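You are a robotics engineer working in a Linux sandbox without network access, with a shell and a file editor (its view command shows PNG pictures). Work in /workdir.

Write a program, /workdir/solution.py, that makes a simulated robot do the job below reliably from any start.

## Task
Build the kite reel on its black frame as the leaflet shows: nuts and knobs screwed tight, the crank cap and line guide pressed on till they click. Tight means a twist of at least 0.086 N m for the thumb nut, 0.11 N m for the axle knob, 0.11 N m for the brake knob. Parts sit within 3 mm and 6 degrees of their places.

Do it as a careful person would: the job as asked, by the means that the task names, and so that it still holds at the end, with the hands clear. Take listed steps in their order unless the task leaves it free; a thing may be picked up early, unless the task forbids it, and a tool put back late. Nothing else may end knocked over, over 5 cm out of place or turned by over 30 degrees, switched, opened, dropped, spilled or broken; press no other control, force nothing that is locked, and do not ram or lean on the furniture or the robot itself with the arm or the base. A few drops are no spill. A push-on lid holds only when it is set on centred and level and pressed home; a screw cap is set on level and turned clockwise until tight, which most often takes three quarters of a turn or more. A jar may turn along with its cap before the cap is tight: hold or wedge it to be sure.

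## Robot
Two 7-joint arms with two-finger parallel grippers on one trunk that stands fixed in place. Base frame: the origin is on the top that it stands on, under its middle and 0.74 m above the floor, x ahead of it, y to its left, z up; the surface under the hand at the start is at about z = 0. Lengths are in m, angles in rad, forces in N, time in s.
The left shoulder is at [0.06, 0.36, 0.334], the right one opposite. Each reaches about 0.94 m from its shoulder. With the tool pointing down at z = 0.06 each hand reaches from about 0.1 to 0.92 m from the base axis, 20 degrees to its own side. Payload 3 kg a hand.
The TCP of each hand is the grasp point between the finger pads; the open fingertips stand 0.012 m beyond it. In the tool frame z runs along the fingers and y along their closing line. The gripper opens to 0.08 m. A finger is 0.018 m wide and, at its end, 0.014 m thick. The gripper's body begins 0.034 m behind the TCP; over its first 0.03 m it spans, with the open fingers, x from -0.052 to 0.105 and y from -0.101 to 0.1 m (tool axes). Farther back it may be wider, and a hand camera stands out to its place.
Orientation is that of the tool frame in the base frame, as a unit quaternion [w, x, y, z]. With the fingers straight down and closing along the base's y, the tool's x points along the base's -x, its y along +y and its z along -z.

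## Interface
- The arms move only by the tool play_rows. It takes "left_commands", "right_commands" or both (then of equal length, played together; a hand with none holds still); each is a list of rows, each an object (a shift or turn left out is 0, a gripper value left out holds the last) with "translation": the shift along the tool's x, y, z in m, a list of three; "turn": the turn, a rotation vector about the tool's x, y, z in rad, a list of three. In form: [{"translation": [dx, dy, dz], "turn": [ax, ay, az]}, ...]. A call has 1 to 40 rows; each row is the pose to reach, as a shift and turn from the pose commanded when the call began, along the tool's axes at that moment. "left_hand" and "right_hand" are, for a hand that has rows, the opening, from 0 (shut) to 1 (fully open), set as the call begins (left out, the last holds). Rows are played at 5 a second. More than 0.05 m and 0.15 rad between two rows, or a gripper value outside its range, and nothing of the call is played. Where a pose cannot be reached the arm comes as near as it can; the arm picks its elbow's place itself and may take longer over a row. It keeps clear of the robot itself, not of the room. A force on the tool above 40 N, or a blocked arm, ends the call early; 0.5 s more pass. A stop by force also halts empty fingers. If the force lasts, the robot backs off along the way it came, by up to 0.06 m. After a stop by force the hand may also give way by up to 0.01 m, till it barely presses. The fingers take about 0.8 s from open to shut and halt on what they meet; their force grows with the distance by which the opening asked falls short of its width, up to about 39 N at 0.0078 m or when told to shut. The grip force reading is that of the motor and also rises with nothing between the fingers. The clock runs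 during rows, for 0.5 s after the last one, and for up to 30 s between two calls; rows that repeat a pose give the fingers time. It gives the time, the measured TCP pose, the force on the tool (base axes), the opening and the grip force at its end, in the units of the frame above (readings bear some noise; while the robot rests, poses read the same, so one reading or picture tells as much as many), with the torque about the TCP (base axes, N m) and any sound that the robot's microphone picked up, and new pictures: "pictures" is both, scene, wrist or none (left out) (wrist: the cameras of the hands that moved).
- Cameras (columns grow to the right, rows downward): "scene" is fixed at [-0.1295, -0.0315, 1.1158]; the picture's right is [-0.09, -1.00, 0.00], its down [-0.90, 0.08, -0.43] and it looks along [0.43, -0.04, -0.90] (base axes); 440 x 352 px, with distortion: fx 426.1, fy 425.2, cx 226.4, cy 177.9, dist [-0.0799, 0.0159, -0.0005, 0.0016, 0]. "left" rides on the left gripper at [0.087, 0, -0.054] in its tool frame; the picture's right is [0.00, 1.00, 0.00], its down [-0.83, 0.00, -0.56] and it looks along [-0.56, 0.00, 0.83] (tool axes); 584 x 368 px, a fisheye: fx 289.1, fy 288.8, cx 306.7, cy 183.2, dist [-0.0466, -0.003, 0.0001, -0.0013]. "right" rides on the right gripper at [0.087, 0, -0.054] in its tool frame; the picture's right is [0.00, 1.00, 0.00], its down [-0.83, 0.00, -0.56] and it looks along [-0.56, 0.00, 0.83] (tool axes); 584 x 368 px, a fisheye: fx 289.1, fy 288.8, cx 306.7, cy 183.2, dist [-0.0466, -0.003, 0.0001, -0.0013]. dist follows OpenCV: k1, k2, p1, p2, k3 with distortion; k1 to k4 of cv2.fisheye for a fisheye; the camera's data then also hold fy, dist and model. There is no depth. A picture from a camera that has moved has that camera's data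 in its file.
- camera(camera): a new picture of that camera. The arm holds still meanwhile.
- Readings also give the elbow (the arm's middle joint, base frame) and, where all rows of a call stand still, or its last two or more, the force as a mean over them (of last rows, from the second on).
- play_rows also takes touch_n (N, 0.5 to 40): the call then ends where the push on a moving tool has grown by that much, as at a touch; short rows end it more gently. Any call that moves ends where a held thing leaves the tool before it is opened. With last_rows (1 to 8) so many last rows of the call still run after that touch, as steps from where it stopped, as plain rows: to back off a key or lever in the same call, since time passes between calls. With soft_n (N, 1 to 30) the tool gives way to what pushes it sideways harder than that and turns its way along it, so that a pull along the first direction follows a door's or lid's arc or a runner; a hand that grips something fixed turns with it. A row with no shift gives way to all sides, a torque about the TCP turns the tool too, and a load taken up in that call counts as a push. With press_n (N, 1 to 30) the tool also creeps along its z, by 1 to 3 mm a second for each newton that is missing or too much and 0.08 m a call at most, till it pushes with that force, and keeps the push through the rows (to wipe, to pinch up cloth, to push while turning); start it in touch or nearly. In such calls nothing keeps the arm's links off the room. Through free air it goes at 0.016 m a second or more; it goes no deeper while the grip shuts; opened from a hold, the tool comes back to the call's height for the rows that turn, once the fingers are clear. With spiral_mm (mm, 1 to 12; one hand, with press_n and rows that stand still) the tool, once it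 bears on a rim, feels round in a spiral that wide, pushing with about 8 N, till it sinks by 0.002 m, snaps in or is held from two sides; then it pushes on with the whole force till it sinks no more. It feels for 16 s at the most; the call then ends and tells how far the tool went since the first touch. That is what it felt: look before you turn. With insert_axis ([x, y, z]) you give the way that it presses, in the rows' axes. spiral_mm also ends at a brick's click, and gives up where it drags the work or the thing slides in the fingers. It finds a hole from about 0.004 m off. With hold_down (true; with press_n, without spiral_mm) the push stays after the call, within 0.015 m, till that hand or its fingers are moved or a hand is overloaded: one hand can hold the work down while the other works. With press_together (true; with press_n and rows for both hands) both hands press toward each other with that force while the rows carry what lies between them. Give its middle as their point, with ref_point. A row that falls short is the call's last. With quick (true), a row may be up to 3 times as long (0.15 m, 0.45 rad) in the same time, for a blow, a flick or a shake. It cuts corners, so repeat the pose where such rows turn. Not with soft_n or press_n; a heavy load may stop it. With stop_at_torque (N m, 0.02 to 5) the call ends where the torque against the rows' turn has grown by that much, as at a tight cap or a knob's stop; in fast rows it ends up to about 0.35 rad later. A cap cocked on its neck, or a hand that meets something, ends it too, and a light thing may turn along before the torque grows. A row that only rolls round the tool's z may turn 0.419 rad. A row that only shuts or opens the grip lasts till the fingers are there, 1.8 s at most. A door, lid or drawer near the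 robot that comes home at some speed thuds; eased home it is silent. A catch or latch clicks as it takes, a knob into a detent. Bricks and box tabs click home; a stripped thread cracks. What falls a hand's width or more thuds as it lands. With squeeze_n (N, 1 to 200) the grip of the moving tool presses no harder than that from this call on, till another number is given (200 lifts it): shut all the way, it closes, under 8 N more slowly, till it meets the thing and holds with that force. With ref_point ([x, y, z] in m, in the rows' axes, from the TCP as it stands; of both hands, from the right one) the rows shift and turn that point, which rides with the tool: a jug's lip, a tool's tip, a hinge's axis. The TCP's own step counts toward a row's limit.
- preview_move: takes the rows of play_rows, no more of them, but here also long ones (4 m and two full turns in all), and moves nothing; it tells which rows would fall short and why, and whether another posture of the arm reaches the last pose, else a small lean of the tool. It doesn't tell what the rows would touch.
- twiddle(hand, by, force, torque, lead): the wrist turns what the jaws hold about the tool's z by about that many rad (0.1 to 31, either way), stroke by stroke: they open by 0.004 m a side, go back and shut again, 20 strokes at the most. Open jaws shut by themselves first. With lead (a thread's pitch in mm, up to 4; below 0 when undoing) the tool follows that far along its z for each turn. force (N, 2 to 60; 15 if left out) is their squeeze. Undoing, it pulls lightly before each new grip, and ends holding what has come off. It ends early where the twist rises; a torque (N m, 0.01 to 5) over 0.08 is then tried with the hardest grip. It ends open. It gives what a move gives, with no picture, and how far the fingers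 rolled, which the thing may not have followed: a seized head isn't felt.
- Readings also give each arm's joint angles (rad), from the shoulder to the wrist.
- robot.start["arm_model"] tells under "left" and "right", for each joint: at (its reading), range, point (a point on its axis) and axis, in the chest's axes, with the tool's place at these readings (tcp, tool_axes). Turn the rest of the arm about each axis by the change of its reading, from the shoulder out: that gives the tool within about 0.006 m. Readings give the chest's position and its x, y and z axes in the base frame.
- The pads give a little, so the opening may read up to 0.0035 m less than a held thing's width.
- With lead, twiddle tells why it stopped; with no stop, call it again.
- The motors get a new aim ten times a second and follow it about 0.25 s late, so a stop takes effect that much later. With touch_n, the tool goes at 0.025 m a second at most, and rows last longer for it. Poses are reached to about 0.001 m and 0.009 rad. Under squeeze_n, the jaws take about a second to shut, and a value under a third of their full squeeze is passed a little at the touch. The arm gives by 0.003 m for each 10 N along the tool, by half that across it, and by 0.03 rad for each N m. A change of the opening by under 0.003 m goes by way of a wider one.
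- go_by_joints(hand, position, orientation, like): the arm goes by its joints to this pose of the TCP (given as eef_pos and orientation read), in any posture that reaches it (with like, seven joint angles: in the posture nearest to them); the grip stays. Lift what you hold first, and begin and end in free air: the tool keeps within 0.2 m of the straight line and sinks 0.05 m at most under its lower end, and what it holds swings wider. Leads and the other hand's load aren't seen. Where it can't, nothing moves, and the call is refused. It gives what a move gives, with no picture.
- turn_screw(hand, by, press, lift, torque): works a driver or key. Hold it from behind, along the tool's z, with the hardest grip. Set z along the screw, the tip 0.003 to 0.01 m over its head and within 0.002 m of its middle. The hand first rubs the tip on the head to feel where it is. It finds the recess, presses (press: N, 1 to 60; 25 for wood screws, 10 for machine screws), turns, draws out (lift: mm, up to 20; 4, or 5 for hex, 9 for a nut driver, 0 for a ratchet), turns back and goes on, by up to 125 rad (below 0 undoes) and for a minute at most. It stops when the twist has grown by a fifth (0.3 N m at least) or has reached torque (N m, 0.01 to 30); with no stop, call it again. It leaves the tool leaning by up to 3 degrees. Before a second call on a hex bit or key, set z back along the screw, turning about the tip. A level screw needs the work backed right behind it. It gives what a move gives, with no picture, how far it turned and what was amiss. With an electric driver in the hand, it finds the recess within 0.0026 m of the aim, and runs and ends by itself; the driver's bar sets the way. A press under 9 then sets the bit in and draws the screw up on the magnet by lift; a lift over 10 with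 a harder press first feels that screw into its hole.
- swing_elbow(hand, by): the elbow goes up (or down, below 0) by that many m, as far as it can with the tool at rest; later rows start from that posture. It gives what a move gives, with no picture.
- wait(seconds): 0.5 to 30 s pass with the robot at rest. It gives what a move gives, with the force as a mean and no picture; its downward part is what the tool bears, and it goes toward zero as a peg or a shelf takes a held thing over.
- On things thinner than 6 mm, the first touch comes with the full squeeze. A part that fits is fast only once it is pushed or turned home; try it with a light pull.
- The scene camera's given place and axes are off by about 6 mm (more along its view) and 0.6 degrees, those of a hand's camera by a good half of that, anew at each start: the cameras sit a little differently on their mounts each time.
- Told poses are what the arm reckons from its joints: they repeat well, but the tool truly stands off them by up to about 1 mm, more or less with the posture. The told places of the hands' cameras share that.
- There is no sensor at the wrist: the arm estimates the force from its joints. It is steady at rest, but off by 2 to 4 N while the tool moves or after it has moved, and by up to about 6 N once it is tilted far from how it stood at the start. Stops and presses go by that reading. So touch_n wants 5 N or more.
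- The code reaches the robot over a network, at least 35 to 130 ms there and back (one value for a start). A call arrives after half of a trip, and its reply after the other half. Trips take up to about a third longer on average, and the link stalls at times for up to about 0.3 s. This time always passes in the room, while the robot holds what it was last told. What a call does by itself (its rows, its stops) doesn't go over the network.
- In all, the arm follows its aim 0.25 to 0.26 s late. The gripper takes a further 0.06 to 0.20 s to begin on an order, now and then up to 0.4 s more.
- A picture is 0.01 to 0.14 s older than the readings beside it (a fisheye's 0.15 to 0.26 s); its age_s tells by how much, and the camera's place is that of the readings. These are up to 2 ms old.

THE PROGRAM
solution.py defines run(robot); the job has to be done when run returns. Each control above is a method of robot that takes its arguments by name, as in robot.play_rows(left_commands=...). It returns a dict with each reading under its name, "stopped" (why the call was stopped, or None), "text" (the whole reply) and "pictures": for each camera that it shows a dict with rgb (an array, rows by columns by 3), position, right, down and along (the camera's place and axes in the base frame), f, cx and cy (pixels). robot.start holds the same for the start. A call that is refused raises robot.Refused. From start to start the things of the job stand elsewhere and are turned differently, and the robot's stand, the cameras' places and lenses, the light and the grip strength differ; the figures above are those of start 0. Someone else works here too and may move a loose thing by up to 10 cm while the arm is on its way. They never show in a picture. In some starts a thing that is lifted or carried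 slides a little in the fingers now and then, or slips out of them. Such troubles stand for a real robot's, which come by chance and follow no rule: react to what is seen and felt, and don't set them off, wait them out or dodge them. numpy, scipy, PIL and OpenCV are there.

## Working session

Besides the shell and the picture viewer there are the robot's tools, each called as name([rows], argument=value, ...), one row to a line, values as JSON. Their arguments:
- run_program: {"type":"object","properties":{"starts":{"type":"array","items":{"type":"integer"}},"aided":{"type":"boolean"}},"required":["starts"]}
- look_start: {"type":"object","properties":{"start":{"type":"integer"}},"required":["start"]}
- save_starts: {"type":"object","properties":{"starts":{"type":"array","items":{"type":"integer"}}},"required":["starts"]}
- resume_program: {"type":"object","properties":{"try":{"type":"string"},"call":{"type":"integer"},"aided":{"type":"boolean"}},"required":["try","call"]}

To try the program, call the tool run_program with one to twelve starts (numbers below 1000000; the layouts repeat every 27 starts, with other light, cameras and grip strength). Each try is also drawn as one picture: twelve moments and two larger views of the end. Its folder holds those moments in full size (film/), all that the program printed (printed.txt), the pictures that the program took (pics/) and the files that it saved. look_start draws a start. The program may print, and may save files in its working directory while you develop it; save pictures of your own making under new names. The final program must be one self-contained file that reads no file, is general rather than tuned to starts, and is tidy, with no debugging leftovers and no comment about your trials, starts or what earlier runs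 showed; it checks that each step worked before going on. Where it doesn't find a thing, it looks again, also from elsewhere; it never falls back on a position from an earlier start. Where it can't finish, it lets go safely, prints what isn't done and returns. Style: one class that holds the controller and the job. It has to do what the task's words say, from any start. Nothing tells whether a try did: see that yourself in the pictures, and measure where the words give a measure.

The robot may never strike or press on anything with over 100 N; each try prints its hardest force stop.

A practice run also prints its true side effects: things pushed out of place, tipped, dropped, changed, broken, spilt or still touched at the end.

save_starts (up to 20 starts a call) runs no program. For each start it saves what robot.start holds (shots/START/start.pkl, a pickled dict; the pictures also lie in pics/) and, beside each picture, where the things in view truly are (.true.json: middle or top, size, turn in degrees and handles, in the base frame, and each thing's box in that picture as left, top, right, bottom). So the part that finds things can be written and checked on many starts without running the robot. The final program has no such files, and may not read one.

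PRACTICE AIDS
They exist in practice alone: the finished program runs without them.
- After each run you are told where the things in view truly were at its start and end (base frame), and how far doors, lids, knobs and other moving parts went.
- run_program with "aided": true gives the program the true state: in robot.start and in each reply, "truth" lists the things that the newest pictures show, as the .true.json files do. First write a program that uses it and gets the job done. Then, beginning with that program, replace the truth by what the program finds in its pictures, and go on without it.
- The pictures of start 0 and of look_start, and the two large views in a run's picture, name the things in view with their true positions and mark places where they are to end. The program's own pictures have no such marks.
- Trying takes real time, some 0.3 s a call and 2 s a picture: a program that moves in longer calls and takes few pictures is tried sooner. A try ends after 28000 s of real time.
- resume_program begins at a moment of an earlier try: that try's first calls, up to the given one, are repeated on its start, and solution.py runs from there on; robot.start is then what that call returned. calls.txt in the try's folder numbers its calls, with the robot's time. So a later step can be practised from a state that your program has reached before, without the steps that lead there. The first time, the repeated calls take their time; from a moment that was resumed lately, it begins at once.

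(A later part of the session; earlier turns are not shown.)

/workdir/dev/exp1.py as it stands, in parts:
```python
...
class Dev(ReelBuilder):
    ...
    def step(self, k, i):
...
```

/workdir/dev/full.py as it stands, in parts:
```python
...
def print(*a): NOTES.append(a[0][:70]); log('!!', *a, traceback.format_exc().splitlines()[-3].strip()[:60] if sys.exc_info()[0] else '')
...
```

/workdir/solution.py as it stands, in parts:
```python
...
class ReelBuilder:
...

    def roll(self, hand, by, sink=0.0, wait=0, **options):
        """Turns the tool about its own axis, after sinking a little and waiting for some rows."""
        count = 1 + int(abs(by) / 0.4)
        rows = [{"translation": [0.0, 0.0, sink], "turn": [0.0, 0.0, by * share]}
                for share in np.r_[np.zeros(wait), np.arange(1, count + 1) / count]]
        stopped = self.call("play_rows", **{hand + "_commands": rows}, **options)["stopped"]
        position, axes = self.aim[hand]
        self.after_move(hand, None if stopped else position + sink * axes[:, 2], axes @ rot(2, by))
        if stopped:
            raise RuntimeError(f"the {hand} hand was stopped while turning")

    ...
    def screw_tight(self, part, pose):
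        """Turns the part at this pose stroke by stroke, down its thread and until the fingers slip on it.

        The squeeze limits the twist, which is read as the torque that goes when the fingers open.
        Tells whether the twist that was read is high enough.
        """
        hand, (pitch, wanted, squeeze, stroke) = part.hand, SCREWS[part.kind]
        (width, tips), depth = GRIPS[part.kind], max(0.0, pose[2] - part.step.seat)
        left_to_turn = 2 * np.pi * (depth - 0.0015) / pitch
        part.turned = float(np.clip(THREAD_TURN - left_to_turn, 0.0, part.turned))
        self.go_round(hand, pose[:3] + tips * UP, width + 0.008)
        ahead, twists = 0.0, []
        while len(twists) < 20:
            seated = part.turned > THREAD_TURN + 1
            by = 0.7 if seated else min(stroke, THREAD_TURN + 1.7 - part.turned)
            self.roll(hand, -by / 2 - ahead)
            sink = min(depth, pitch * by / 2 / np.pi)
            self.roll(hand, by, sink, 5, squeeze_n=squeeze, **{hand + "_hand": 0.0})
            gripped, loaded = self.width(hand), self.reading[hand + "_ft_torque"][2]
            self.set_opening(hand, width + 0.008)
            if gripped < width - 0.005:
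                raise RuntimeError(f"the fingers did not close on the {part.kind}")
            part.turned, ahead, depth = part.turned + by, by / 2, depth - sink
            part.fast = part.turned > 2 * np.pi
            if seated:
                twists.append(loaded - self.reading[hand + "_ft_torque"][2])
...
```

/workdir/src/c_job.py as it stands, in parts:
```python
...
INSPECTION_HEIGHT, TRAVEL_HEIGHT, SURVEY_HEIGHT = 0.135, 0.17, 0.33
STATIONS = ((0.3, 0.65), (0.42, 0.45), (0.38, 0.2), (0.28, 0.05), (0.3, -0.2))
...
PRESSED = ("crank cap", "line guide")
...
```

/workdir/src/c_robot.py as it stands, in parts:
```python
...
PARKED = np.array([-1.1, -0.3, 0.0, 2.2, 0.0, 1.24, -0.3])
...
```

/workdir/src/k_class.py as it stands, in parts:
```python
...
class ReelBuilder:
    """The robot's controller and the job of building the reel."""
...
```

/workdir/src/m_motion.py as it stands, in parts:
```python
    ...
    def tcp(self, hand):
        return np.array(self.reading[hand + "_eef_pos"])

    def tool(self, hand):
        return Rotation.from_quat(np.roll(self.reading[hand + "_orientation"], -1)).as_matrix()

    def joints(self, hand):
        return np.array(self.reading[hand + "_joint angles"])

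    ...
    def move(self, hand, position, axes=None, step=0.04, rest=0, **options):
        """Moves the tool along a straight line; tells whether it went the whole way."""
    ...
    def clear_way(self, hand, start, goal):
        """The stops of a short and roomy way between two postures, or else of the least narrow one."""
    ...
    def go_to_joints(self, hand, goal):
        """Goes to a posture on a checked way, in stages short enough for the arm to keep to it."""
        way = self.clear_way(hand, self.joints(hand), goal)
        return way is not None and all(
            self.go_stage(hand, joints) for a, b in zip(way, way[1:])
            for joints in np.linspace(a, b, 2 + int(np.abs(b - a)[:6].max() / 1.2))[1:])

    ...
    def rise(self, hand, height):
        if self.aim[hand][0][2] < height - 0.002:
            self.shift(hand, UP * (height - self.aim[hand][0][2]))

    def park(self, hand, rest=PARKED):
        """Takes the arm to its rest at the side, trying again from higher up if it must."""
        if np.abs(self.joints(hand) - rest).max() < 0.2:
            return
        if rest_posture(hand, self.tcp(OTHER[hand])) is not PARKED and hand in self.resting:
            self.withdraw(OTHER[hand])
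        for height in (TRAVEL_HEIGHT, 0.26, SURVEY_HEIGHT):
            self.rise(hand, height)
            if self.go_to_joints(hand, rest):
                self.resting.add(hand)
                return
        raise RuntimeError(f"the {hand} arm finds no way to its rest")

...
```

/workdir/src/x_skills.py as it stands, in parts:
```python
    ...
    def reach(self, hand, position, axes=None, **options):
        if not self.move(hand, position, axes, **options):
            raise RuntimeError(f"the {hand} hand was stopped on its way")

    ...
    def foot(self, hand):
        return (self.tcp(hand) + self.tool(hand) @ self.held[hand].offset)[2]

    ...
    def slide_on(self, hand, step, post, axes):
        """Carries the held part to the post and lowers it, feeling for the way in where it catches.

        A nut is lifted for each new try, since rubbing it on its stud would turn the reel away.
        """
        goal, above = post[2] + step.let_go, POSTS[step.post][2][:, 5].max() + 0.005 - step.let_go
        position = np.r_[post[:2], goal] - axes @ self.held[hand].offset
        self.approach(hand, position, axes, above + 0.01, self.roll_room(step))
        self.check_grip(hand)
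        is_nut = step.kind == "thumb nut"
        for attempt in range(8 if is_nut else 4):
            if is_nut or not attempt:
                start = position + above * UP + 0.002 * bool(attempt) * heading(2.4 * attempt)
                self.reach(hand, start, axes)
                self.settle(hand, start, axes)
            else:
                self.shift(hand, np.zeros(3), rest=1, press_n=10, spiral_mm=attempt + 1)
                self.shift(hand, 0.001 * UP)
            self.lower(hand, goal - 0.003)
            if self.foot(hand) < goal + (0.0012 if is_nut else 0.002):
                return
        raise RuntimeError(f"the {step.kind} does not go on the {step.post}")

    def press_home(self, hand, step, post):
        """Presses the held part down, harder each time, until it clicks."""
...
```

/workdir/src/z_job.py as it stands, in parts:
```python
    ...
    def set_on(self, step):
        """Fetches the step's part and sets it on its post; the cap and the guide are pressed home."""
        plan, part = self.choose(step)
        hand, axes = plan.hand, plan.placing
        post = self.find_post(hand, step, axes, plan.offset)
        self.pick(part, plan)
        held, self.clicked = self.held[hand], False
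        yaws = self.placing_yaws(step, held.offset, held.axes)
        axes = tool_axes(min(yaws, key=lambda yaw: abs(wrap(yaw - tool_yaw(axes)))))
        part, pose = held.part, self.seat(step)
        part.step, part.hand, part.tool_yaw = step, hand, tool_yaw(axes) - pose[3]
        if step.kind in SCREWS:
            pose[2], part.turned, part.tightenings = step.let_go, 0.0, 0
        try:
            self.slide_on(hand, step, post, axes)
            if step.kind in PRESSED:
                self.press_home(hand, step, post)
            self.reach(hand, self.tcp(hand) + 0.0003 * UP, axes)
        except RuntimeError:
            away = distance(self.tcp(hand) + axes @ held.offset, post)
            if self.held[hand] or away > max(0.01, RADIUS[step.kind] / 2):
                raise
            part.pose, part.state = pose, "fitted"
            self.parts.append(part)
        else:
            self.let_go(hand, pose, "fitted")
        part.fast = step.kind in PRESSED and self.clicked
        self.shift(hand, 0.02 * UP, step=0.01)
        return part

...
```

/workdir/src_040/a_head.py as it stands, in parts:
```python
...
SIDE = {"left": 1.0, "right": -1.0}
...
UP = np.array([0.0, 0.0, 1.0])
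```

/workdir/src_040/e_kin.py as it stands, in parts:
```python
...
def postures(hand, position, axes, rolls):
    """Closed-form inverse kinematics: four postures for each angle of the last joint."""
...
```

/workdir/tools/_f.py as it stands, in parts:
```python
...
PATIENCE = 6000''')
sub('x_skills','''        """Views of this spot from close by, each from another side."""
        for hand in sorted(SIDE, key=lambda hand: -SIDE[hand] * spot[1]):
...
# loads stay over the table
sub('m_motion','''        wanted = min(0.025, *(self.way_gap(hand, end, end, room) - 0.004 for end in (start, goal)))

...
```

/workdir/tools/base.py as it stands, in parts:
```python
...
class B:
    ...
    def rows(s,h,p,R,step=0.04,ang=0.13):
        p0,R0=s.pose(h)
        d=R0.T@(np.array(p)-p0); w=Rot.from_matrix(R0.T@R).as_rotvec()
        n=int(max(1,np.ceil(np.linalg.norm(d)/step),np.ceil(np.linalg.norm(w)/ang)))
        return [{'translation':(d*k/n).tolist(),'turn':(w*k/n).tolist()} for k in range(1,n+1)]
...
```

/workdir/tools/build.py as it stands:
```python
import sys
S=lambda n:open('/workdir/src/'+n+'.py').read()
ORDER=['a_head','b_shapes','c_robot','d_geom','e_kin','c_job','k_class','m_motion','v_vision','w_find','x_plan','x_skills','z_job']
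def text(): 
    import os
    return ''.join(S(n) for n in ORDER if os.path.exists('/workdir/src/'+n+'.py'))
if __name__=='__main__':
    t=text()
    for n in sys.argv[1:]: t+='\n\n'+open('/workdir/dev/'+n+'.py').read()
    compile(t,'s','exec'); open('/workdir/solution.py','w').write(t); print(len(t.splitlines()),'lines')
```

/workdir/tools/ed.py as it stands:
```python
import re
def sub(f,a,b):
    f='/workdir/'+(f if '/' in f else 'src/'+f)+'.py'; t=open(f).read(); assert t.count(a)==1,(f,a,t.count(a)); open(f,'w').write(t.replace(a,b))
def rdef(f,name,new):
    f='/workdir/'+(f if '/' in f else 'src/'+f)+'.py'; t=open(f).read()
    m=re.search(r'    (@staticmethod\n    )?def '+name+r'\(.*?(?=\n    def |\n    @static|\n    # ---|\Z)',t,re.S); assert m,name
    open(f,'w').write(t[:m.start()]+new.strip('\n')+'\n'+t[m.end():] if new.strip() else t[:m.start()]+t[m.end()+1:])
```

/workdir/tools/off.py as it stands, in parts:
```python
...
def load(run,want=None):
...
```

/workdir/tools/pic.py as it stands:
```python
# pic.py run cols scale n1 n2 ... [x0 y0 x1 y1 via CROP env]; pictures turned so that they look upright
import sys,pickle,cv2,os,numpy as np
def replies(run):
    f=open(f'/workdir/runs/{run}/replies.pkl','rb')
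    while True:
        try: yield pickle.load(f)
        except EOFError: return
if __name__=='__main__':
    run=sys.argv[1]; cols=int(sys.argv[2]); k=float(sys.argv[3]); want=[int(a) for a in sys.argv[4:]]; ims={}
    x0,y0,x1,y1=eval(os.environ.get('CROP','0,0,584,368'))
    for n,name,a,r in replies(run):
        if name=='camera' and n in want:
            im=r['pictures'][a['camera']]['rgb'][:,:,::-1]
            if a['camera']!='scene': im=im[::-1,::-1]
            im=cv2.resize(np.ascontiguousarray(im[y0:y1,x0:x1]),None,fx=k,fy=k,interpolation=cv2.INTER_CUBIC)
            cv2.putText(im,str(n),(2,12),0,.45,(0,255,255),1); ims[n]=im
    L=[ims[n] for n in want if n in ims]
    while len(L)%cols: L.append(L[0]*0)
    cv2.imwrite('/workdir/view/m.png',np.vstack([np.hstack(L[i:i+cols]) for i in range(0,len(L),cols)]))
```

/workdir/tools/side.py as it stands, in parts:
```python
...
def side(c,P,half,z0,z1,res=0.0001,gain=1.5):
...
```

```bash
cd /workdir/tools && python3 - <<'E'
from ed import *
sub('x_skills','''            if self.foot(hand) < goal + (0.0012 if is_nut else 0.002):
                return
''','''            if self.foot(hand) < goal + (0.0012 if is_nut else 0.002):
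                return
            if self.clicked and step.kind in PRESSED:
                return
''')
sub('z_job','''            self.reach(hand, self.tcp(hand) + 0.0003 * UP, axes)
''','''            self.move(hand, self.tcp(hand) + 0.0003 * UP, axes)
''')
sub('m_motion','''        """Takes the arm to its rest at the side, trying again from higher up if it must."""''',
 '''        """Takes the arm to its rest at the side; if it must, from higher up or by way of its own side."""''')
sub('m_motion','''        for height in (TRAVEL_HEIGHT, 0.26, SURVEY_HEIGHT):
            self.rise(hand, height)
            if self.go_to_joints(hand, rest):
''','''        for height, sideways in ((TRAVEL_HEIGHT, 0), (0.26, 0), (SURVEY_HEIGHT, 0), (0.4, 0), (0.4, 1)):
            self.rise(hand, height)
            if sideways:
                self.move(hand, np.array([STATIONS[1][0], SIDE[hand] * STATIONS[1][1], height]))
            if self.go_to_joints(hand, rest):
''')
E
cat > _i.py <<'E'
from off import *
import glob
for f in sorted(glob.glob('/workdir/shots/*/start.pkl'))[int(sys.argv[1])::2]:
    s=pickle.load(open(f,'rb'))
    b=ReelBuilder(SimpleNamespace(start=s)); b.reading=dict(s); out=[]
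    for h in sorted(SIDE,key=lambda h:-SIDE[h]*b.tcp(h)[1]):
        p=b.tcp(h); q0=b.joints(h); ok=''
        for P in ([min(p[0],.49),p[1],max(p[2],.33)],[min(p[0],.49),p[1],.4],[.42,.45*SIDE[h],.4]):
            Q=postures(h,np.array(P),b.tool(h),np.arange(-2.8,2.8,.02)); Q=Q[np.isfinite(Q).all(1)]
            q0=Q[np.linalg.norm(Q-q0,axis=1).argmin()]
            ok+='y' if b.clear_way(h,q0,PARKED) is not None else 'N'
            if ok=='y': break
        out.append((h,ok,p.round(2).tolist())); b.reading[h+'_joint angles']=PARKED
    if any(o[1]!='y' for o in out): print(f.split('/')[-2],out,flush=True)
print('done')
E
(OMP_NUM_THREADS=1 timeout 100 python3 _i.py 0 &  OMP_NUM_THREADS=1 timeout 100 python3 _i.py 1; wait)
cat > _k.py <<'E'
import glob,json,os,sys,numpy as np
def show(run,spots):
    fs=sorted([f for f in glob.glob(f'/workdir/runs/{run}/pics/*.json') if 'scene' not in f],key=lambda f:int(os.path.basename(f).split('_')[0]))
    P=[]
    for f in fs:
        j=json.load(open(f)); r=np.array(j['right']); yaw=np.arctan2(r[1],r[0])-np.pi/2
        c=np.array(j['position']); P.append((os.path.basename(f)[:-5],c+[.087*np.cos(yaw),.087*np.sin(yaw),-.054],np.degrees(yaw)))
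    for i,(n,p,y) in enumerate(P[:-1]):
        if p[2]<.03 and int(n.split('_')[0])>int(P[-1][0].split('_')[0])*.35: print(' ',n,(p*1000).round(),'->',(P[i+1][1]*1000).round(),'dyaw',round((P[i+1][2]-y+180)%360-180))
for r in sys.argv[1:]: print(r); show(r,0)
E
python3 _k.py 041_start211 041_start209 041_start203 041_start201
```

```text
202 [('right', 'y', [0.41, -0.53, 0.36]), ('left', 'Nyy', [0.55, -0.08, 0.26])]
done
done
041_start211
  988_left [ 232. -145.   19.] -> [336.  99. 105.] dyaw -104
  1367_left [ 301. -160.   19.] -> [370. 159. 106.] dyaw -168
  1537_left [ 114. -190.   19.] -> [335. 141. 123.] dyaw 15
  2007_right [140. 225.  30.] -> [346. 201. 150.] dyaw -120
  2074_left [520. 556.  16.] -> [343. 198. 136.] dyaw -30
  2191_left [462. -76.  19.] -> [336.  54. 110.] dyaw -90
  2536_right [176. 137.  24.] -> [337. 235.  71.] dyaw -61
041_start209
  878_left [ 246. -298.   20.] -> [ 340. -202.  107.] dyaw 85
  1089_right [ 459. -382.   18.] -> [ 365. -137.  105.] dyaw 39
  1273_left [ 199. -138.   19.] -> [ 334. -159.  123.] dyaw -90
  1448_right [165. 250.  -7.] -> [293.  46.  38.] dyaw 69
  1463_right [293.  46.  17.] -> [ 375. -104.  160.] dyaw 150
  1501_left [278.  40.  16.] -> [ 326. -103.  137.] dyaw 15
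  1614_right [ 461. -661.   18.] -> [ 334. -249.  111.] dyaw 120
  1694_left [340.  60.  19.] -> [ 334. -247.  111.] dyaw -105
  2030_left [197.  44.  26.] -> [334. -70.  71.] dyaw -120
041_start203
  880_right [ 442. -280.   18.] -> [288. 191. 120.] dyaw 87
  937_right [ 333. -165.   14.] -> [287. 189. 119.] dyaw -28
  1009_right [406.  23.  17.] -> [247. 200. 106.] dyaw 122
  1237_right [408.  66.  19.] -> [294. 149. 107.] dyaw 115
  1432_right [101.  76.  18.] -> [319. 215. 106.] dyaw -173
  1653_right [401.  20.  19.] -> [286. 191. 123.] dyaw 105
  1861_right [381. 279.  29.] -> [282. 248. 151.] dyaw 165
  1922_right [181.  40.  14.] -> [283. 249. 135.] dyaw -30
  2065_left [ 297. -105.   18.] -> [286. 104. 110.] dyaw -60
  2209_right [236. -51.  25.] -> [287. 282.  71.] dyaw 168
041_start201
  734_left [ 237. -197.   15.] -> [335.  38. 119.] dyaw -5
  807_left [ 169. -116.   18.] -> [298.  54. 106.] dyaw -19
  1215_right [241. -60.  17.] -> [339.  -1. 105.] dyaw 65
  1405_left [180. -41.  18.] -> [370.  63. 107.] dyaw -161
  1579_left [ 487. -162.   18.] -> [336.  40. 122.] dyaw -75
  1717_right [157.  16.  29.] -> [340.  98. 151.] dyaw 120
  1779_right [181.  82.  14.] -> [340.  98. 135.] dyaw 30
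  1879_right [440. -82.  19.] -> [337. -46. 110.] dyaw -105
  2048_left [180.  19.  26.] -> [336. 130.  72.] dyaw -120
```

```bash
cd /workdir/tools && python3 - <<'E'
from ed import *
sub('x_skills','''    def roll(self, hand, by, sink=0.0, wait=0, **options):
        """Turns the tool about its own axis, after sinking a little and waiting for some rows."""
        count = 1 + int(abs(by) / 0.4)
''','''    def roll(self, hand, by, sink=0.0, wait=0, step=0.4, **options):
        """Turns the tool about its own axis, after sinking a little and waiting for some rows."""
        count = 1 + int(abs(by) / step)
''')
sub('x_skills','''        Tells whether the twist that was read is high enough.
''','''        Further tries are slower and softer. Tells whether the twist that was read is high enough.
''')
sub('x_skills','''        ahead, twists = 0.0, []
''','''        ahead, twists = 0.0, []
        squeeze *= (1.0, 0.75, 0.9)[part.tightenings % 3]
''')
sub('x_skills','''            sink = min(depth, pitch * by / 2 / np.pi)
            self.roll(hand, by, sink, 5, squeeze_n=squeeze''','''            sink, step = min(depth, pitch * by / 2 / np.pi), 0.1 if seated and part.tightenings else 0.4
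            self.roll(hand, by, sink, 5, step, squeeze_n=squeeze''')
sub('x_skills','''            if self.foot(hand) < goal + (0.0012 if is_nut else 0.002):
                return
            if self.clicked and step.kind in PRESSED:
                return
''','''            home = self.clicked and step.kind in PRESSED
            if home or self.foot(hand) < goal + (0.0012 if is_nut else 0.002):
                return
''')
E
cd .. && cp solution.py sol_041.py && python3 tools/build.py && awk 'length>110' solution.py | wc -l; diff sol_041.py solution.py; grep -n "self.roll(" solution.py
```

```text
2028 lines
0
684c684
<         """Takes the arm to its rest at the side, trying again from higher up if it must."""
---
>         """Takes the arm to its rest at the side; if it must, from higher up or by way of its own side."""
689c689
<         for height in (TRAVEL_HEIGHT, 0.26, SURVEY_HEIGHT):
---
>         for height, sideways in ((TRAVEL_HEIGHT, 0), (0.26, 0), (SURVEY_HEIGHT, 0), (0.4, 0), (0.4, 1)):
690a691,692
>             if sideways:
>                 self.move(hand, np.array([STATIONS[1][0], SIDE[hand] * STATIONS[1][1], height]))
1576c1578,1579
<             if self.foot(hand) < goal + (0.0012 if is_nut else 0.002):
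---
>             home = self.clicked and step.kind in PRESSED
>             if home or self.foot(hand) < goal + (0.0012 if is_nut else 0.002):
1589c1592
<     def roll(self, hand, by, sink=0.0, wait=0, **options):
---
>     def roll(self, hand, by, sink=0.0, wait=0, step=0.4, **options):
1591c1594
<         count = 1 + int(abs(by) / 0.4)
---
>         count = 1 + int(abs(by) / step)
1615c1618
<         Tells whether the twist that was read is high enough.
---
>         Further tries are slower and softer. Tells whether the twist that was read is high enough.
1622a1626
>         squeeze *= (1.0, 0.75, 0.9)[part.tightenings % 3]
1627,1628c1631,1632
<             sink = min(depth, pitch * by / 2 / np.pi)
<             self.roll(hand, by, sink, 5, squeeze_n=squeeze, **{hand + "_hand": 0.0})
---
>             sink, step = min(depth, pitch * by / 2 / np.pi), 0.1 if seated and part.tightenings else 0.4
>             self.roll(hand, by, sink, 5, step, squeeze_n=squeeze, **{hand + "_hand": 0.0})
1908c1912
<             self.reach(hand, self.tcp(hand) + 0.0003 * UP, axes)
---
>             self.move(hand, self.tcp(hand) + 0.0003 * UP, axes)
1630:            self.roll(hand, -by / 2 - ahead)
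1632:            self.roll(hand, by, sink, 5, step, squeeze_n=squeeze, **{hand + "_hand": 0.0})
1644:        self.roll(hand, -ahead)
```

run_program(starts=[212,213,214,215,216,217,218,219], aided=false)

```text
start 212: the program ran to its end; ended at 2624 s after 1741 calls; force stops 0; side effects: none; picture: runs/043_start212/film.png
truly, at the start (base frame, m): reel spacer middle [0.329, 0.484, 0.005], turned -49.0 degrees; studded flange middle [0.378, 0.373, 0.022], turned -86.0 degrees; line spool middle [0.376, 0.613, 0.013], turned -13.0 degrees; crank flange middle [0.415, -0.269, 0.023], turned 108.0 degrees; ball bearing middle [0.242, 0.053, 0.004], turned 33.0 degrees; ball bearing middle [0.174, 0.175, 0.004], turned -174.0 degrees; crank grip middle [0.226, 0.483, 0.017], turned 43.0 degrees; thumb nut middle [0.421, 0.027, 0.009], turned 112.0 degrees; thumb nut middle [0.466, -0.008, 0.009], turned 29.0 degrees; axle knob middle [0.268, -0.191, 0.01], turned 154.0 degrees; crank cap middle [0.233, 0.418, 0.006], turned -176.0 degrees; line guide middle [0.267, -0.034, 0.02], turned -59.0 degrees; leaflet middle [0.605, 0.186, 0.133], turned -89.0 degrees; reel frame middle [0.335, 0.093, 0.048], turned -90.0 degrees
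truly, at the end (base frame, m): studded flange middle [0.335, 0.139, 0.052], turned 29.0 degrees; line spool middle [0.336, 0.139, 0.047], turned 88.0 degrees; crank flange middle [0.335, 0.139, 0.083], turned -91.0 degrees; crank grip middle [0.278, 0.14, 0.081], turned -142.0 degrees; thumb nut middle [0.316, 0.174, 0.072], turned 64.0 degrees; thumb nut middle [0.315, 0.105, 0.072], turned -134.0 degrees; thumb nut middle [0.375, 0.138, 0.072], turned 135.0 degrees; axle knob middle [0.335, 0.139, 0.088], turned 75.0 degrees; brake knob middle [0.335, 0.053, 0.077], turned -111.0 degrees; line guide middle [0.335, 0.231, 0.04], turned 90.0 degrees
Trying again: the bearing slipped out of the fingers.
The reel is built.

start 213: the program ran to its end; ended at 2291 s after 1568 calls; force stops 0; side effects: none; picture: runs/043_start213/film.png
truly, at the start (base frame, m): reel spacer middle [0.403, -0.095, 0.005], turned 153.0 degrees; studded flange middle [0.319, 0.183, 0.022], turned -14.0 degrees; line spool middle [0.422, 0.392, 0.013], turned 38.0 degrees; crank flange middle [0.468, -0.479, 0.023], turned -17.0 degrees; ball bearing middle [0.207, -0.064, 0.004], turned -126.0 degrees; ball bearing middle [0.272, -0.576, 0.004], turned -89.0 degrees; crank grip middle [0.302, 0.365, 0.017], turned 84.0 degrees; thumb nut middle [0.422, -0.219, 0.009], turned -62.0 degrees; thumb nut middle [0.1, -0.199, 0.009], turned 100.0 degrees; thumb nut middle [0.434, -0.151, 0.009], turned -18.0 degrees; axle knob middle [0.377, -0.336, 0.01], turned 88.0 degrees; brake knob middle [0.251, -0.207, 0.011], turned 72.0 degrees; crank cap middle [0.138, 0.209, 0.006], turned -64.0 degrees; line guide middle [0.415, 0.055, 0.02], turned -152.0 degrees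; leaflet middle [0.608, -0.01, 0.133], turned -94.0 degrees; reel frame middle [0.335, -0.107, 0.048], turned -90.0 degrees
truly, at the end (base frame, m): studded flange middle [0.336, -0.06, 0.052], turned 31.0 degrees; crank flange middle [0.336, -0.059, 0.083], turned -90.0 degrees; crank grip middle [0.278, -0.06, 0.081], turned 158.0 degrees; thumb nut middle [0.376, -0.059, 0.072], turned -76.0 degrees; thumb nut middle [0.315, -0.025, 0.072], turned 109.0 degrees; thumb nut middle [0.317, -0.095, 0.072], turned 14.0 degrees; axle knob middle [0.335, -0.06, 0.088], turned -32.0 degrees; brake knob middle [0.335, -0.146, 0.077], turned -34.0 degrees; crank cap middle [0.278, -0.06, 0.105], turned 70.0 degrees; line guide middle [0.335, 0.032, 0.04], turned -90.0 degrees
Trying again: the bearing is no longer where it was.
The reel is built.

start 214: the program ran to its end; ended at 3024 s after 2022 calls; force stops 0; side effects: none; picture: runs/043_start214/film.png
truly, at the start (base frame, m): reel spacer middle [0.416, 0.008, 0.005], turned -145.0 degrees; studded flange middle [0.397, 0.211, 0.022], turned -89.0 degrees; line spool middle [0.232, 0.444, 0.013], turned 17.0 degrees; crank flange middle [0.477, -0.421, 0.023], turned 75.0 degrees; ball bearing middle [0.341, -0.396, 0.004], turned 111.0 degrees; crank grip middle [0.194, -0.151, 0.017], turned 94.0 degrees; thumb nut middle [0.254, -0.428, 0.009], turned -161.0 degrees; thumb nut middle [0.397, -0.162, 0.009], turned 166.0 degrees; thumb nut middle [0.178, -0.54, 0.009], turned 82.0 degrees; axle knob middle [0.412, -0.113, 0.01], turned -108.0 degrees; brake knob middle [0.279, -0.339, 0.011], turned 169.0 degrees; crank cap middle [0.347, 0.362, 0.006], turned 51.0 degrees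; line guide middle [0.459, 0.006, 0.02], turned -159.0 degrees; leaflet middle [0.64, -0.059, 0.133], turned -87.0 degrees; reel frame middle [0.335, -0.107, 0.048], turned -90.0 degrees
truly, at the end (base frame, m): studded flange middle [0.334, -0.06, 0.052], turned 30.0 degrees; line spool middle [0.335, -0.06, 0.047], turned 133.0 degrees; crank flange middle [0.335, -0.06, 0.083], turned -89.0 degrees; crank grip middle [0.277, -0.061, 0.081], turned 111.0 degrees; thumb nut middle [0.374, -0.06, 0.072], turned -98.0 degrees; thumb nut middle [0.314, -0.094, 0.072], turned -132.0 degrees; thumb nut middle [0.315, -0.025, 0.072], turned -100.0 degrees; axle knob middle [0.335, -0.06, 0.088], turned 133.0 degrees; brake knob middle [0.335, -0.146, 0.077], turned 94.0 degrees; crank cap middle [0.277, -0.06, 0.105], turned 150.0 degrees; line guide middle [0.335, 0.032, 0.04], turned 90.0 degrees
Trying again: the thumb nut does not feel tight.
Trying again: the thumb nut does not feel tight.
The reel is built.

start 215: the program ran to its end; ended at 3258 s after 2133 calls; force stops 0; side effects: none; picture: runs/043_start215/film.png
truly, at the start (base frame, m): reel spacer middle [0.422, 0.324, 0.005], turned 68.0 degrees; studded flange middle [0.407, 0.478, 0.022], turned 119.0 degrees; line spool middle [0.368, 0.738, 0.013], turned 24.0 degrees; crank flange middle [0.29, -0.108, 0.023], turned -97.0 degrees; ball bearing middle [0.203, 0.483, 0.004], turned 50.0 degrees; ball bearing middle [0.269, 0.399, 0.004], turned -147.0 degrees; crank grip middle [0.395, 0.217, 0.017], turned -79.0 degrees; thumb nut middle [0.41, 0.165, 0.009], turned -95.0 degrees; thumb nut middle [0.474, 0.127, 0.009], turned -156.0 degrees; axle knob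 middle [0.32, -0.257, 0.01], turned -59.0 degrees; brake knob middle [0.436, -0.225, 0.011], turned 109.0 degrees; crank cap middle [0.111, 0.665, 0.006], turned -162.0 degrees; line guide middle [0.177, 0.188, 0.02], turned 25.0 degrees; leaflet middle [0.623, 0.238, 0.133], turned -90.0 degrees; reel frame middle [0.335, 0.193, 0.048], turned -90.0 degrees
truly, at the end (base frame, m): studded flange middle [0.336, 0.241, 0.052], turned 150.0 degrees; line spool middle [0.336, 0.24, 0.047], turned 112.0 degrees; crank flange middle [0.336, 0.241, 0.083], turned -91.0 degrees; crank grip middle [0.278, 0.241, 0.081], turned -78.0 degrees; thumb nut middle [0.376, 0.241, 0.073], turned 34.0 degrees; thumb nut middle [0.316, 0.206, 0.072], turned 43.0 degrees; thumb nut middle [0.316, 0.275, 0.072], turned 27.0 degrees; axle knob middle [0.335, 0.24, 0.088], turned -119.0 degrees; brake knob middle [0.335, 0.154, 0.077], turned -161.0 degrees; crank cap middle [0.278, 0.242, 0.105], turned -98.0 degrees; line guide middle [0.336, 0.332, 0.04], turned -90.0 degrees
Trying again: the bearing is no longer where it was.
Trying again: the bearing does not look as it should.
Trying again: the bearing slipped out of the fingers.
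Trying again: the bearing slipped out of the fingers.
Trying again: the crank cap slipped out of the fingers.
Trying again: the crank cap slipped out of the fingers.
The reel is built.

start 216: the program ran to its end; ended at 3082 s after 2033 calls; force stops 0; side effects: none; picture: runs/043_start216/film.png
truly, at the start (base frame, m): reel spacer middle [0.451, -0.102, 0.005], turned -179.0 degrees; studded flange middle [0.429, 0.158, 0.022], turned -86.0 degrees; line spool middle [0.254, 0.297, 0.013], turned -49.0 degrees; crank flange middle [0.42, -0.374, 0.023], turned 40.0 degrees; ball bearing middle [0.445, 0.366, 0.004], turned -153.0 degrees; ball bearing middle [0.497, -0.064, 0.004], turned 21.0 degrees; crank grip middle [0.244, -0.064, 0.017], turned -37.0 degrees; thumb nut middle [0.25, -0.182, 0.009], turned 112.0 degrees; thumb nut middle [0.408, -0.221, 0.009], turned -7.0 degrees; thumb nut middle [0.409, -0.514, 0.009], turned -22.0 degrees; axle knob middle [0.527, -0.573, 0.01], turned -166.0 degrees; brake knob middle [0.332, -0.597, 0.011], turned -93.0 degrees; crank cap middle [0.224, 0.156, 0.006], turned 74.0 degrees; line guide middle [0.228, -0.108, 0.02], turned 159.0 degrees; leaflet middle [0.646, -0.096, 0.133], turned -90.0 degrees; reel frame middle [0.335, -0.107, 0.048], turned -90.0 degrees
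truly, at the end (base frame, m): studded flange middle [0.336, -0.06, 0.052], turned 28.0 degrees; line spool middle [0.336, -0.06, 0.047], turned 115.0 degrees; crank flange middle [0.336, -0.06, 0.083], turned -92.0 degrees; crank grip middle [0.278, -0.059, 0.081], turned 115.0 degrees; thumb nut middle [0.376, -0.062, 0.072], turned 72.0 degrees; thumb nut middle [0.315, -0.094, 0.072], turned 44.0 degrees; thumb nut middle [0.317, -0.025, 0.072], turned 74.0 degrees; axle knob middle [0.335, -0.06, 0.088], turned -137.0 degrees; brake knob middle [0.335, -0.146, 0.077], turned -44.0 degrees; crank cap middle [0.278, -0.058, 0.105], turned 168.0 degrees; line guide middle [0.335, 0.032, 0.04], turned 90.0 degrees; small hub middle [0.26, 0.86, 0.02], turned -80.0 degrees
Trying again: the fingers did not get down round the spool.
Trying again: the spool is no longer where it was.
Trying again: the crank flange slid in the fingers.
Trying again: the thumb nut does not feel tight.
The reel is built.

start 217: the program ran to its end; ended at 3176 s after 2018 calls; force stops 0; side effects: none; picture: runs/043_start217/film.png
truly, at the start (base frame, m): reel spacer middle [0.166, -0.179, 0.005], turned 138.0 degrees; studded flange middle [0.353, 0.236, 0.022], turned -138.0 degrees; line spool middle [0.473, 0.43, 0.013], turned 101.0 degrees; crank flange middle [0.392, -0.409, 0.023], turned 14.0 degrees; ball bearing middle [0.176, 0.085, 0.004], turned 86.0 degrees; ball bearing middle [0.269, -0.274, 0.004], turned 166.0 degrees; crank grip middle [0.152, -0.008, 0.017], turned 127.0 degrees; thumb nut middle [0.08, -0.235, 0.009], turned 35.0 degrees; thumb nut middle [0.277, -0.326, 0.009], turned 72.0 degrees; thumb nut middle [0.27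, -0.18, 0.009], turned -147.0 degrees; axle knob middle [0.192, -0.414, 0.01], turned 24.0 degrees; brake knob middle [0.502, -0.616, 0.011], turned 20.0 degrees; crank cap middle [0.202, 0.296, 0.006], turned 158.0 degrees; line guide middle [0.437, -0.059, 0.02], turned 57.0 degrees; leaflet middle [0.624, -0.072, 0.133], turned -86.0 degrees; reel frame middle [0.335, -0.107, 0.048], turned -90.0 degrees
truly, at the end (base frame, m): studded flange middle [0.335, -0.06, 0.052], turned -90.0 degrees; crank flange middle [0.335, -0.06, 0.083], turned -90.0 degrees; crank grip middle [0.277, -0.06, 0.081], turned 156.0 degrees; thumb nut middle [0.315, -0.026, 0.072], turned 110.0 degrees; thumb nut middle [0.315, -0.095, 0.072], turned 116.0 degrees; thumb nut middle [0.375, -0.06, 0.073], turned 151.0 degrees; axle knob middle [0.335, -0.06, 0.088], turned -119.0 degrees; brake knob middle [0.335, -0.146, 0.077], turned 49.0 degrees; crank cap middle [0.276, -0.059, 0.105], turned -125.0 degrees; line guide middle [0.335, 0.032, 0.04], turned -90.0 degrees
Trying again: the spool does not go on the studs.
Trying again: the left hand was stopped on its way.
Trying again: the thumb nut does not feel tight.
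Trying again: the left arm finds no way to its goal.
Trying again: the line guide slid in the fingers.
The reel is built.

start 218: the program ran to its end; ended at 2815 s after 1941 calls; force stops 0; side effects: none; picture: runs/043_start218/film.png
truly, at the start (base frame, m): reel spacer middle [0.073, 0.155, 0.005], turned 68.0 degrees; studded flange middle [0.342, 0.111, 0.022], turned 7.0 degrees; line spool middle [0.496, 0.334, 0.013], turned -6.0 degrees; crank flange middle [0.338, -0.452, 0.023], turned 91.0 degrees; ball bearing middle [0.274, -0.194, 0.004], turned -12.0 degrees; ball bearing middle [0.412, -0.556, 0.004], turned -85.0 degrees; crank grip middle [0.156, -0.195, 0.017], turned -31.0 degrees; thumb nut middle [0.177, -0.24, 0.009], turned 70.0 degrees; thumb nut middle [0.486, -0.419, 0.009], turned -177.0 degrees; thumb nut middle [0.216, -0.283, 0.009], turned 62.0 degrees; axle knob middle [0.514, -0.595, 0.01], turned 171.0 degrees; brake knob middle [0.307, -0.606, 0.011], turned -31.0 degrees; crank cap middle [0.263, -0.125, 0.006], turned 111.0 degrees; leaflet middle [0.601, -0.129, 0.133], turned -91.0 degrees; reel frame middle [0.335, -0.207, 0.048], turned -90.0 degrees
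truly, at the end (base frame, m): studded flange middle [0.335, -0.16, 0.052], turned 29.0 degrees; line spool middle [0.335, -0.161, 0.047], turned 51.0 degrees; crank flange middle [0.335, -0.16, 0.083], turned -91.0 degrees; crank grip middle [0.277, -0.16, 0.081], turned 58.0 degrees; thumb nut middle [0.375, -0.161, 0.072], turned 149.0 degrees; thumb nut middle [0.316, -0.125, 0.072], turned -109.0 degrees; thumb nut middle [0.314, -0.195, 0.072], turned -104.0 degrees; axle knob middle [0.335, -0.16, 0.088], turned -144.0 degrees; brake knob middle [0.335, -0.246, 0.077], turned -46.0 degrees; crank cap middle [0.277, -0.159, 0.105], turned 179.0 degrees; line guide middle [0.335, -0.068, 0.04], turned 90.0 degrees
Trying again: the brake knob slid in the fingers.
Trying again: the brake knob does not feel tight.
The reel is built.

start 219: the program ran to its end; ended at 3842 s after 2434 calls; force stops 0; side effects: none; picture: runs/043_start219/film.png
truly, at the start (base frame, m): reel spacer middle [0.252, 0.333, 0.005], turned 38.0 degrees; studded flange middle [0.347, 0.178, 0.022], turned -7.0 degrees; line spool middle [0.51, 0.4, 0.013], turned 177.0 degrees; crank flange middle [0.535, -0.394, 0.023], turned -116.0 degrees; ball bearing middle [0.16, 0.107, 0.004], turned -116.0 degrees; ball bearing middle [0.236, -0.374, 0.004], turned -78.0 degrees; crank grip middle [0.303, 0.342, 0.017], turned 160.0 degrees; thumb nut middle [0.227, -0.299, 0.009], turned -177.0 degrees; thumb nut middle [0.134, -0.125, 0.009], turned -11.0 degrees; thumb nut middle [0.438, -0.133, 0.009], turned -171.0 degrees; axle knob middle [0.48, -0.559, 0.01], turned -1.0 degrees; brake knob middle [0.286, -0.491, 0.011], turned -13.0 degrees; crank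 cap middle [0.141, -0.082, 0.006], turned -141.0 degrees; line guide middle [0.243, -0.127, 0.02], turned 145.0 degrees; leaflet middle [0.624, -0.018, 0.133], turned -83.0 degrees; reel frame middle [0.335, -0.107, 0.048], turned -90.0 degrees
truly, at the end (base frame, m): studded flange middle [0.334, -0.06, 0.052], turned 29.0 degrees; crank flange middle [0.335, -0.059, 0.083], turned -90.0 degrees; crank grip middle [0.276, -0.059, 0.081], turned 159.0 degrees; thumb nut middle [0.374, -0.06, 0.072], turned -47.0 degrees; thumb nut middle [0.314, -0.094, 0.072], turned 106.0 degrees; thumb nut middle [0.315, -0.025, 0.072], turned -53.0 degrees; axle knob middle [0.335, -0.06, 0.088], turned 89.0 degrees; brake knob middle [0.335, -0.146, 0.077], turned -104.0 degrees; crank cap middle [0.277, -0.059, 0.105], turned 50.0 degrees; line guide middle [0.335, 0.032, 0.04], turned -90.0 degrees
Trying again: the left arm finds no way to its goal.
Trying again: the spacer is no longer where it was.
Trying again: the left arm finds no way to its goal.
Trying again: the spacer is no longer where it was.
Trying again: the left arm finds no way to its goal.
Trying again: the left arm finds no way to its goal.
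Trying again: the crank cap is no longer where it was.
Trying again: the brake knob does not feel tight.
Trying again: the brake knob does not feel tight.
The reel is built.
Not made sure: the brake knob is down, but did not feel tight.
```

```bash
cd /workdir/tools && python3 _k.py 043_start212 043_start213 043_start214 043_start215 043_start216 043_start217 043_start218 043_start219 041_start210 | grep -v " 1[345][0-9]\.\] dyaw\| 7[0-9]\.\] dyaw"
```

```text
043_start212
  674_right [468.  -8.  18.] -> [298. 153. 105.] dyaw 144
  867_left [ 228. -138.   19.] -> [341.  99. 107.] dyaw -95
  1048_right [422.  26.  17.] -> [370. 162. 105.] dyaw -102
  1243_left [ 268. -193.   20.] -> [335. 140. 123.] dyaw -90
  1626_left [  77. -130.   19.] -> [335.  53. 111.] dyaw 180
043_start213
  624_left [ 200. -140.   18.] -> [297. -48. 107.] dyaw -19
  800_left [ 421. -220.   19.] -> [ 339. -102.  106.] dyaw -68
  977_left [  99. -200.   18.] -> [367. -37. 107.] dyaw -39
  1150_left [ 377. -336.   19.] -> [334. -61. 122.] dyaw -120
  1473_left [ 251. -206.   19.] -> [ 335. -148.  110.] dyaw -105
043_start214
  793_left [ 460. -219.   19.] -> [296. -44. 107.] dyaw -4
  1011_left [ 460. -220.   18.] -> [336. -99. 106.] dyaw -71
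  1227_left [ 459. -220.   19.] -> [370. -39. 106.] dyaw -137
  1607_left [ 459. -119.   19.] -> [333. -59. 124.] dyaw 105
  1934_left [ 279. -338.   19.] -> [ 333. -146.  111.] dyaw -75
043_start215
  804_right [ 292. -108.   18.] -> [338. 241. 121.] dyaw -71
  904_right [224.   1.  15.] -> [338. 241. 119.] dyaw -19
  984_right [477. 127.  18.] -> [300. 253. 105.] dyaw 146
  1162_right [441.  41.  18.] -> [340. 198. 106.] dyaw 80
  1342_left [ 183. -146.   18.] -> [371. 260. 105.] dyaw 15
  1515_left [ 320. -258.   19.] -> [335. 238. 124.] dyaw -60
  1751_left [431. 291.  13.] -> [425.  49.  54.] dyaw 166
  1800_right [429.  39.   5.] -> [398. -94. 218.] dyaw -177
  2007_right [ 438. -225.   19.] -> [337. 153. 111.] dyaw 90
043_start216
  780_left [402. 199.  18.] -> [336. -61. 122.] dyaw -13
  843_left [445. 365.  15.] -> [335. -62. 119.] dyaw -34
  906_left [ 408. -223.   19.] -> [297. -48. 108.] dyaw -4
  1092_left [ 251. -183.   18.] -> [ 341. -102.  106.] dyaw -96
  1269_right [ 411. -515.   18.] -> [370. -39. 106.] dyaw 48
  1572_right [ 530. -575.   18.] -> [337. -60. 122.] dyaw 75
  1894_right [ 334. -598.   18.] -> [ 337. -149.  110.] dyaw 75
043_start217
  917_left [ 271. -179.   18.] -> [349. -99. 106.] dyaw -102
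  1147_right [278. 141.  18.] -> [361. -29. 105.] dyaw 45
  1488_left [ 441. -321.   19.] -> [336. -59. 123.] dyaw -105
  1662_right [210. 287.   8.] -> [291. 134.  53.] dyaw 24
  1826_right [ 502. -615.   19.] -> [ 333. -145.  110.] dyaw 30
043_start218
  726_left [ 216. -282.   17.] -> [ 300. -142.  107.] dyaw 137
  929_left [ 178. -239.   18.] -> [ 334. -201.  106.] dyaw 13
  1119_right [ 488. -418.   15.] -> [ 374. -142.  104.] dyaw 8
  1310_right [ 514. -594.   15.] -> [ 334. -157.  120.] dyaw 45
  1621_right [ 309. -603.   15.] -> [ 332. -244.  108.] dyaw 90
  1699_left [343.  62.  19.] -> [ 335. -247.  110.] dyaw -105
  1920_left [ 76. -76.  12.] -> [ 171. -143.   40.] dyaw -147
043_start219
  1010_left [ 459. -259.   14.] -> [335. -61. 120.] dyaw -20
  1086_left [ 134. -124.   18.] -> [297. -47. 106.] dyaw 70
  1288_left [ 227. -300.   17.] -> [ 338. -100.  106.] dyaw 66
  1473_left [ 438. -133.   17.] -> [370. -39. 106.] dyaw 59
  1648_right [ 478. -559.   18.] -> [333. -59. 123.] dyaw 90
  1906_left [113. -14.  -6.] -> [368. 127.  39.] dyaw -24
  1921_left [368. 127.  18.] -> [294.  22. 160.] dyaw 30
  2123_left [ 460. -259.   18.] -> [ 335. -146.  110.] dyaw -90
041_start210
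  784_left [ 200. -140.   16.] -> [ 200. -140.  170.] dyaw 0
  854_left [ 201. -139.   15.] -> [334.  40. 120.] dyaw 39
  935_left [ 425. -142.   19.] -> [298.  53. 106.] dyaw -35
  1118_left [ 270. -212.   19.] -> [340.  -1. 106.] dyaw -68
  1315_right [ 588. -273.   18.] -> [369.  65. 105.] dyaw 31
  1481_right [181.   2.  19.] -> [335.  43. 123.] dyaw 45
  1793_left [ 304. -445.   18.] -> [ 370. -490.  103.] dyaw 74
  1870_left [ 422. -261.   20.] -> [336. -46. 111.] dyaw -90
  1989_left [112. -81.  30.] -> [167.   8.  59.] dyaw -167
```

View /workdir/runs/043_start212/film.png

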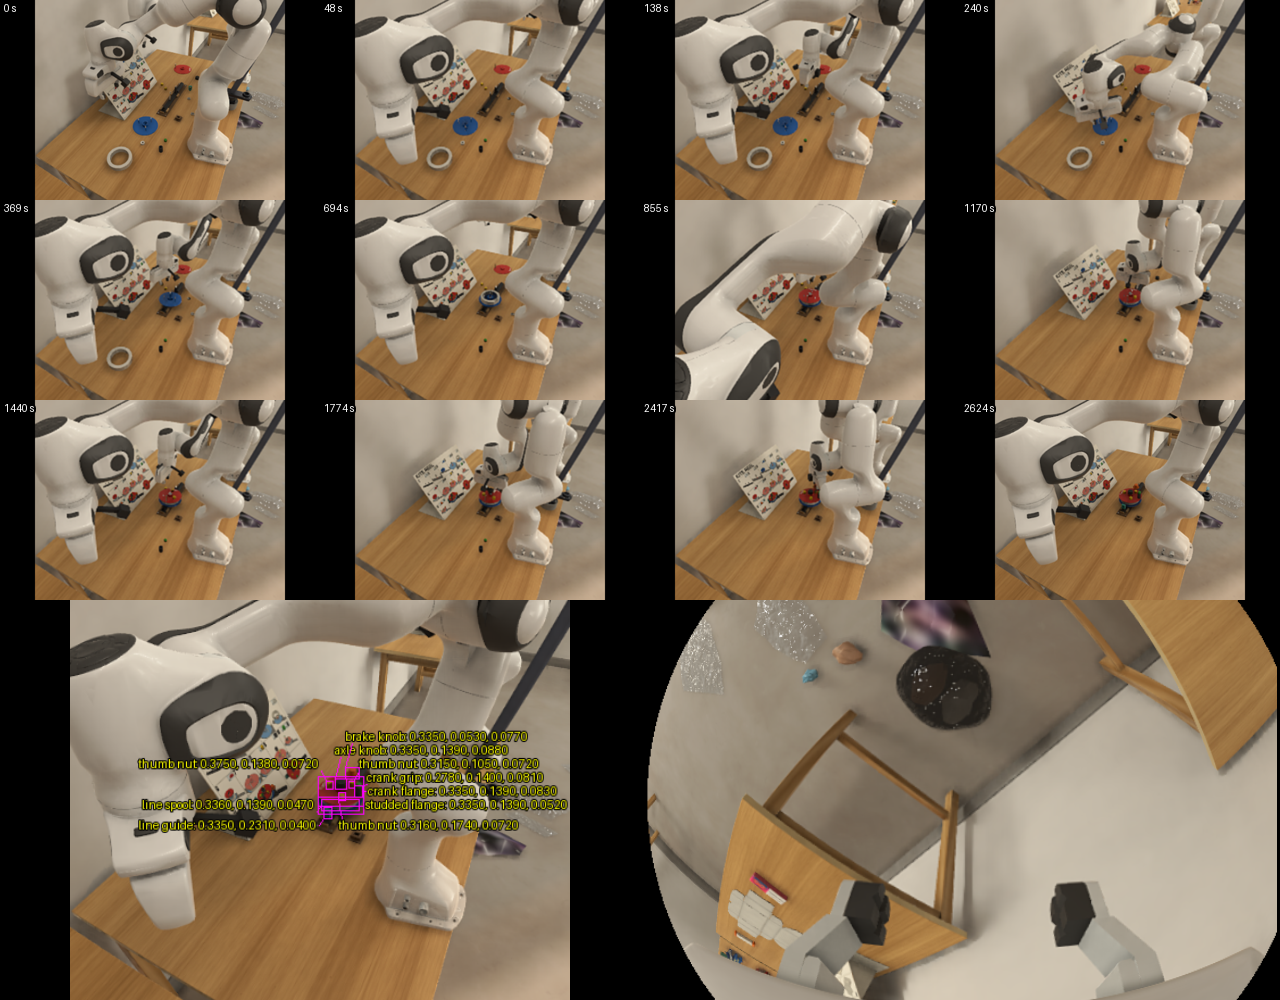

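```bash
cd /workdir/tools; python3 - <<'E'
import glob,json,cv2,numpy as np,os
L=[]
for r in ['041_start210']+[f'043_start{n}' for n in range(212,220)]:
    f=sorted(glob.glob(f'/workdir/runs/{r}/pics/*.png'),key=lambda f:int(os.path.basename(f).split('_')[0]))[-1]
    im=cv2.imread(f); cv2.putText(im,r[-3:],(5,20),0,.6,(0,255,0),2); L.append(im)
cv2.imwrite('/workdir/view/m.png',np.vstack([np.hstack(L[i:i+3]) for i in (0,3,6)]))
E
```

```text
(no output)
```

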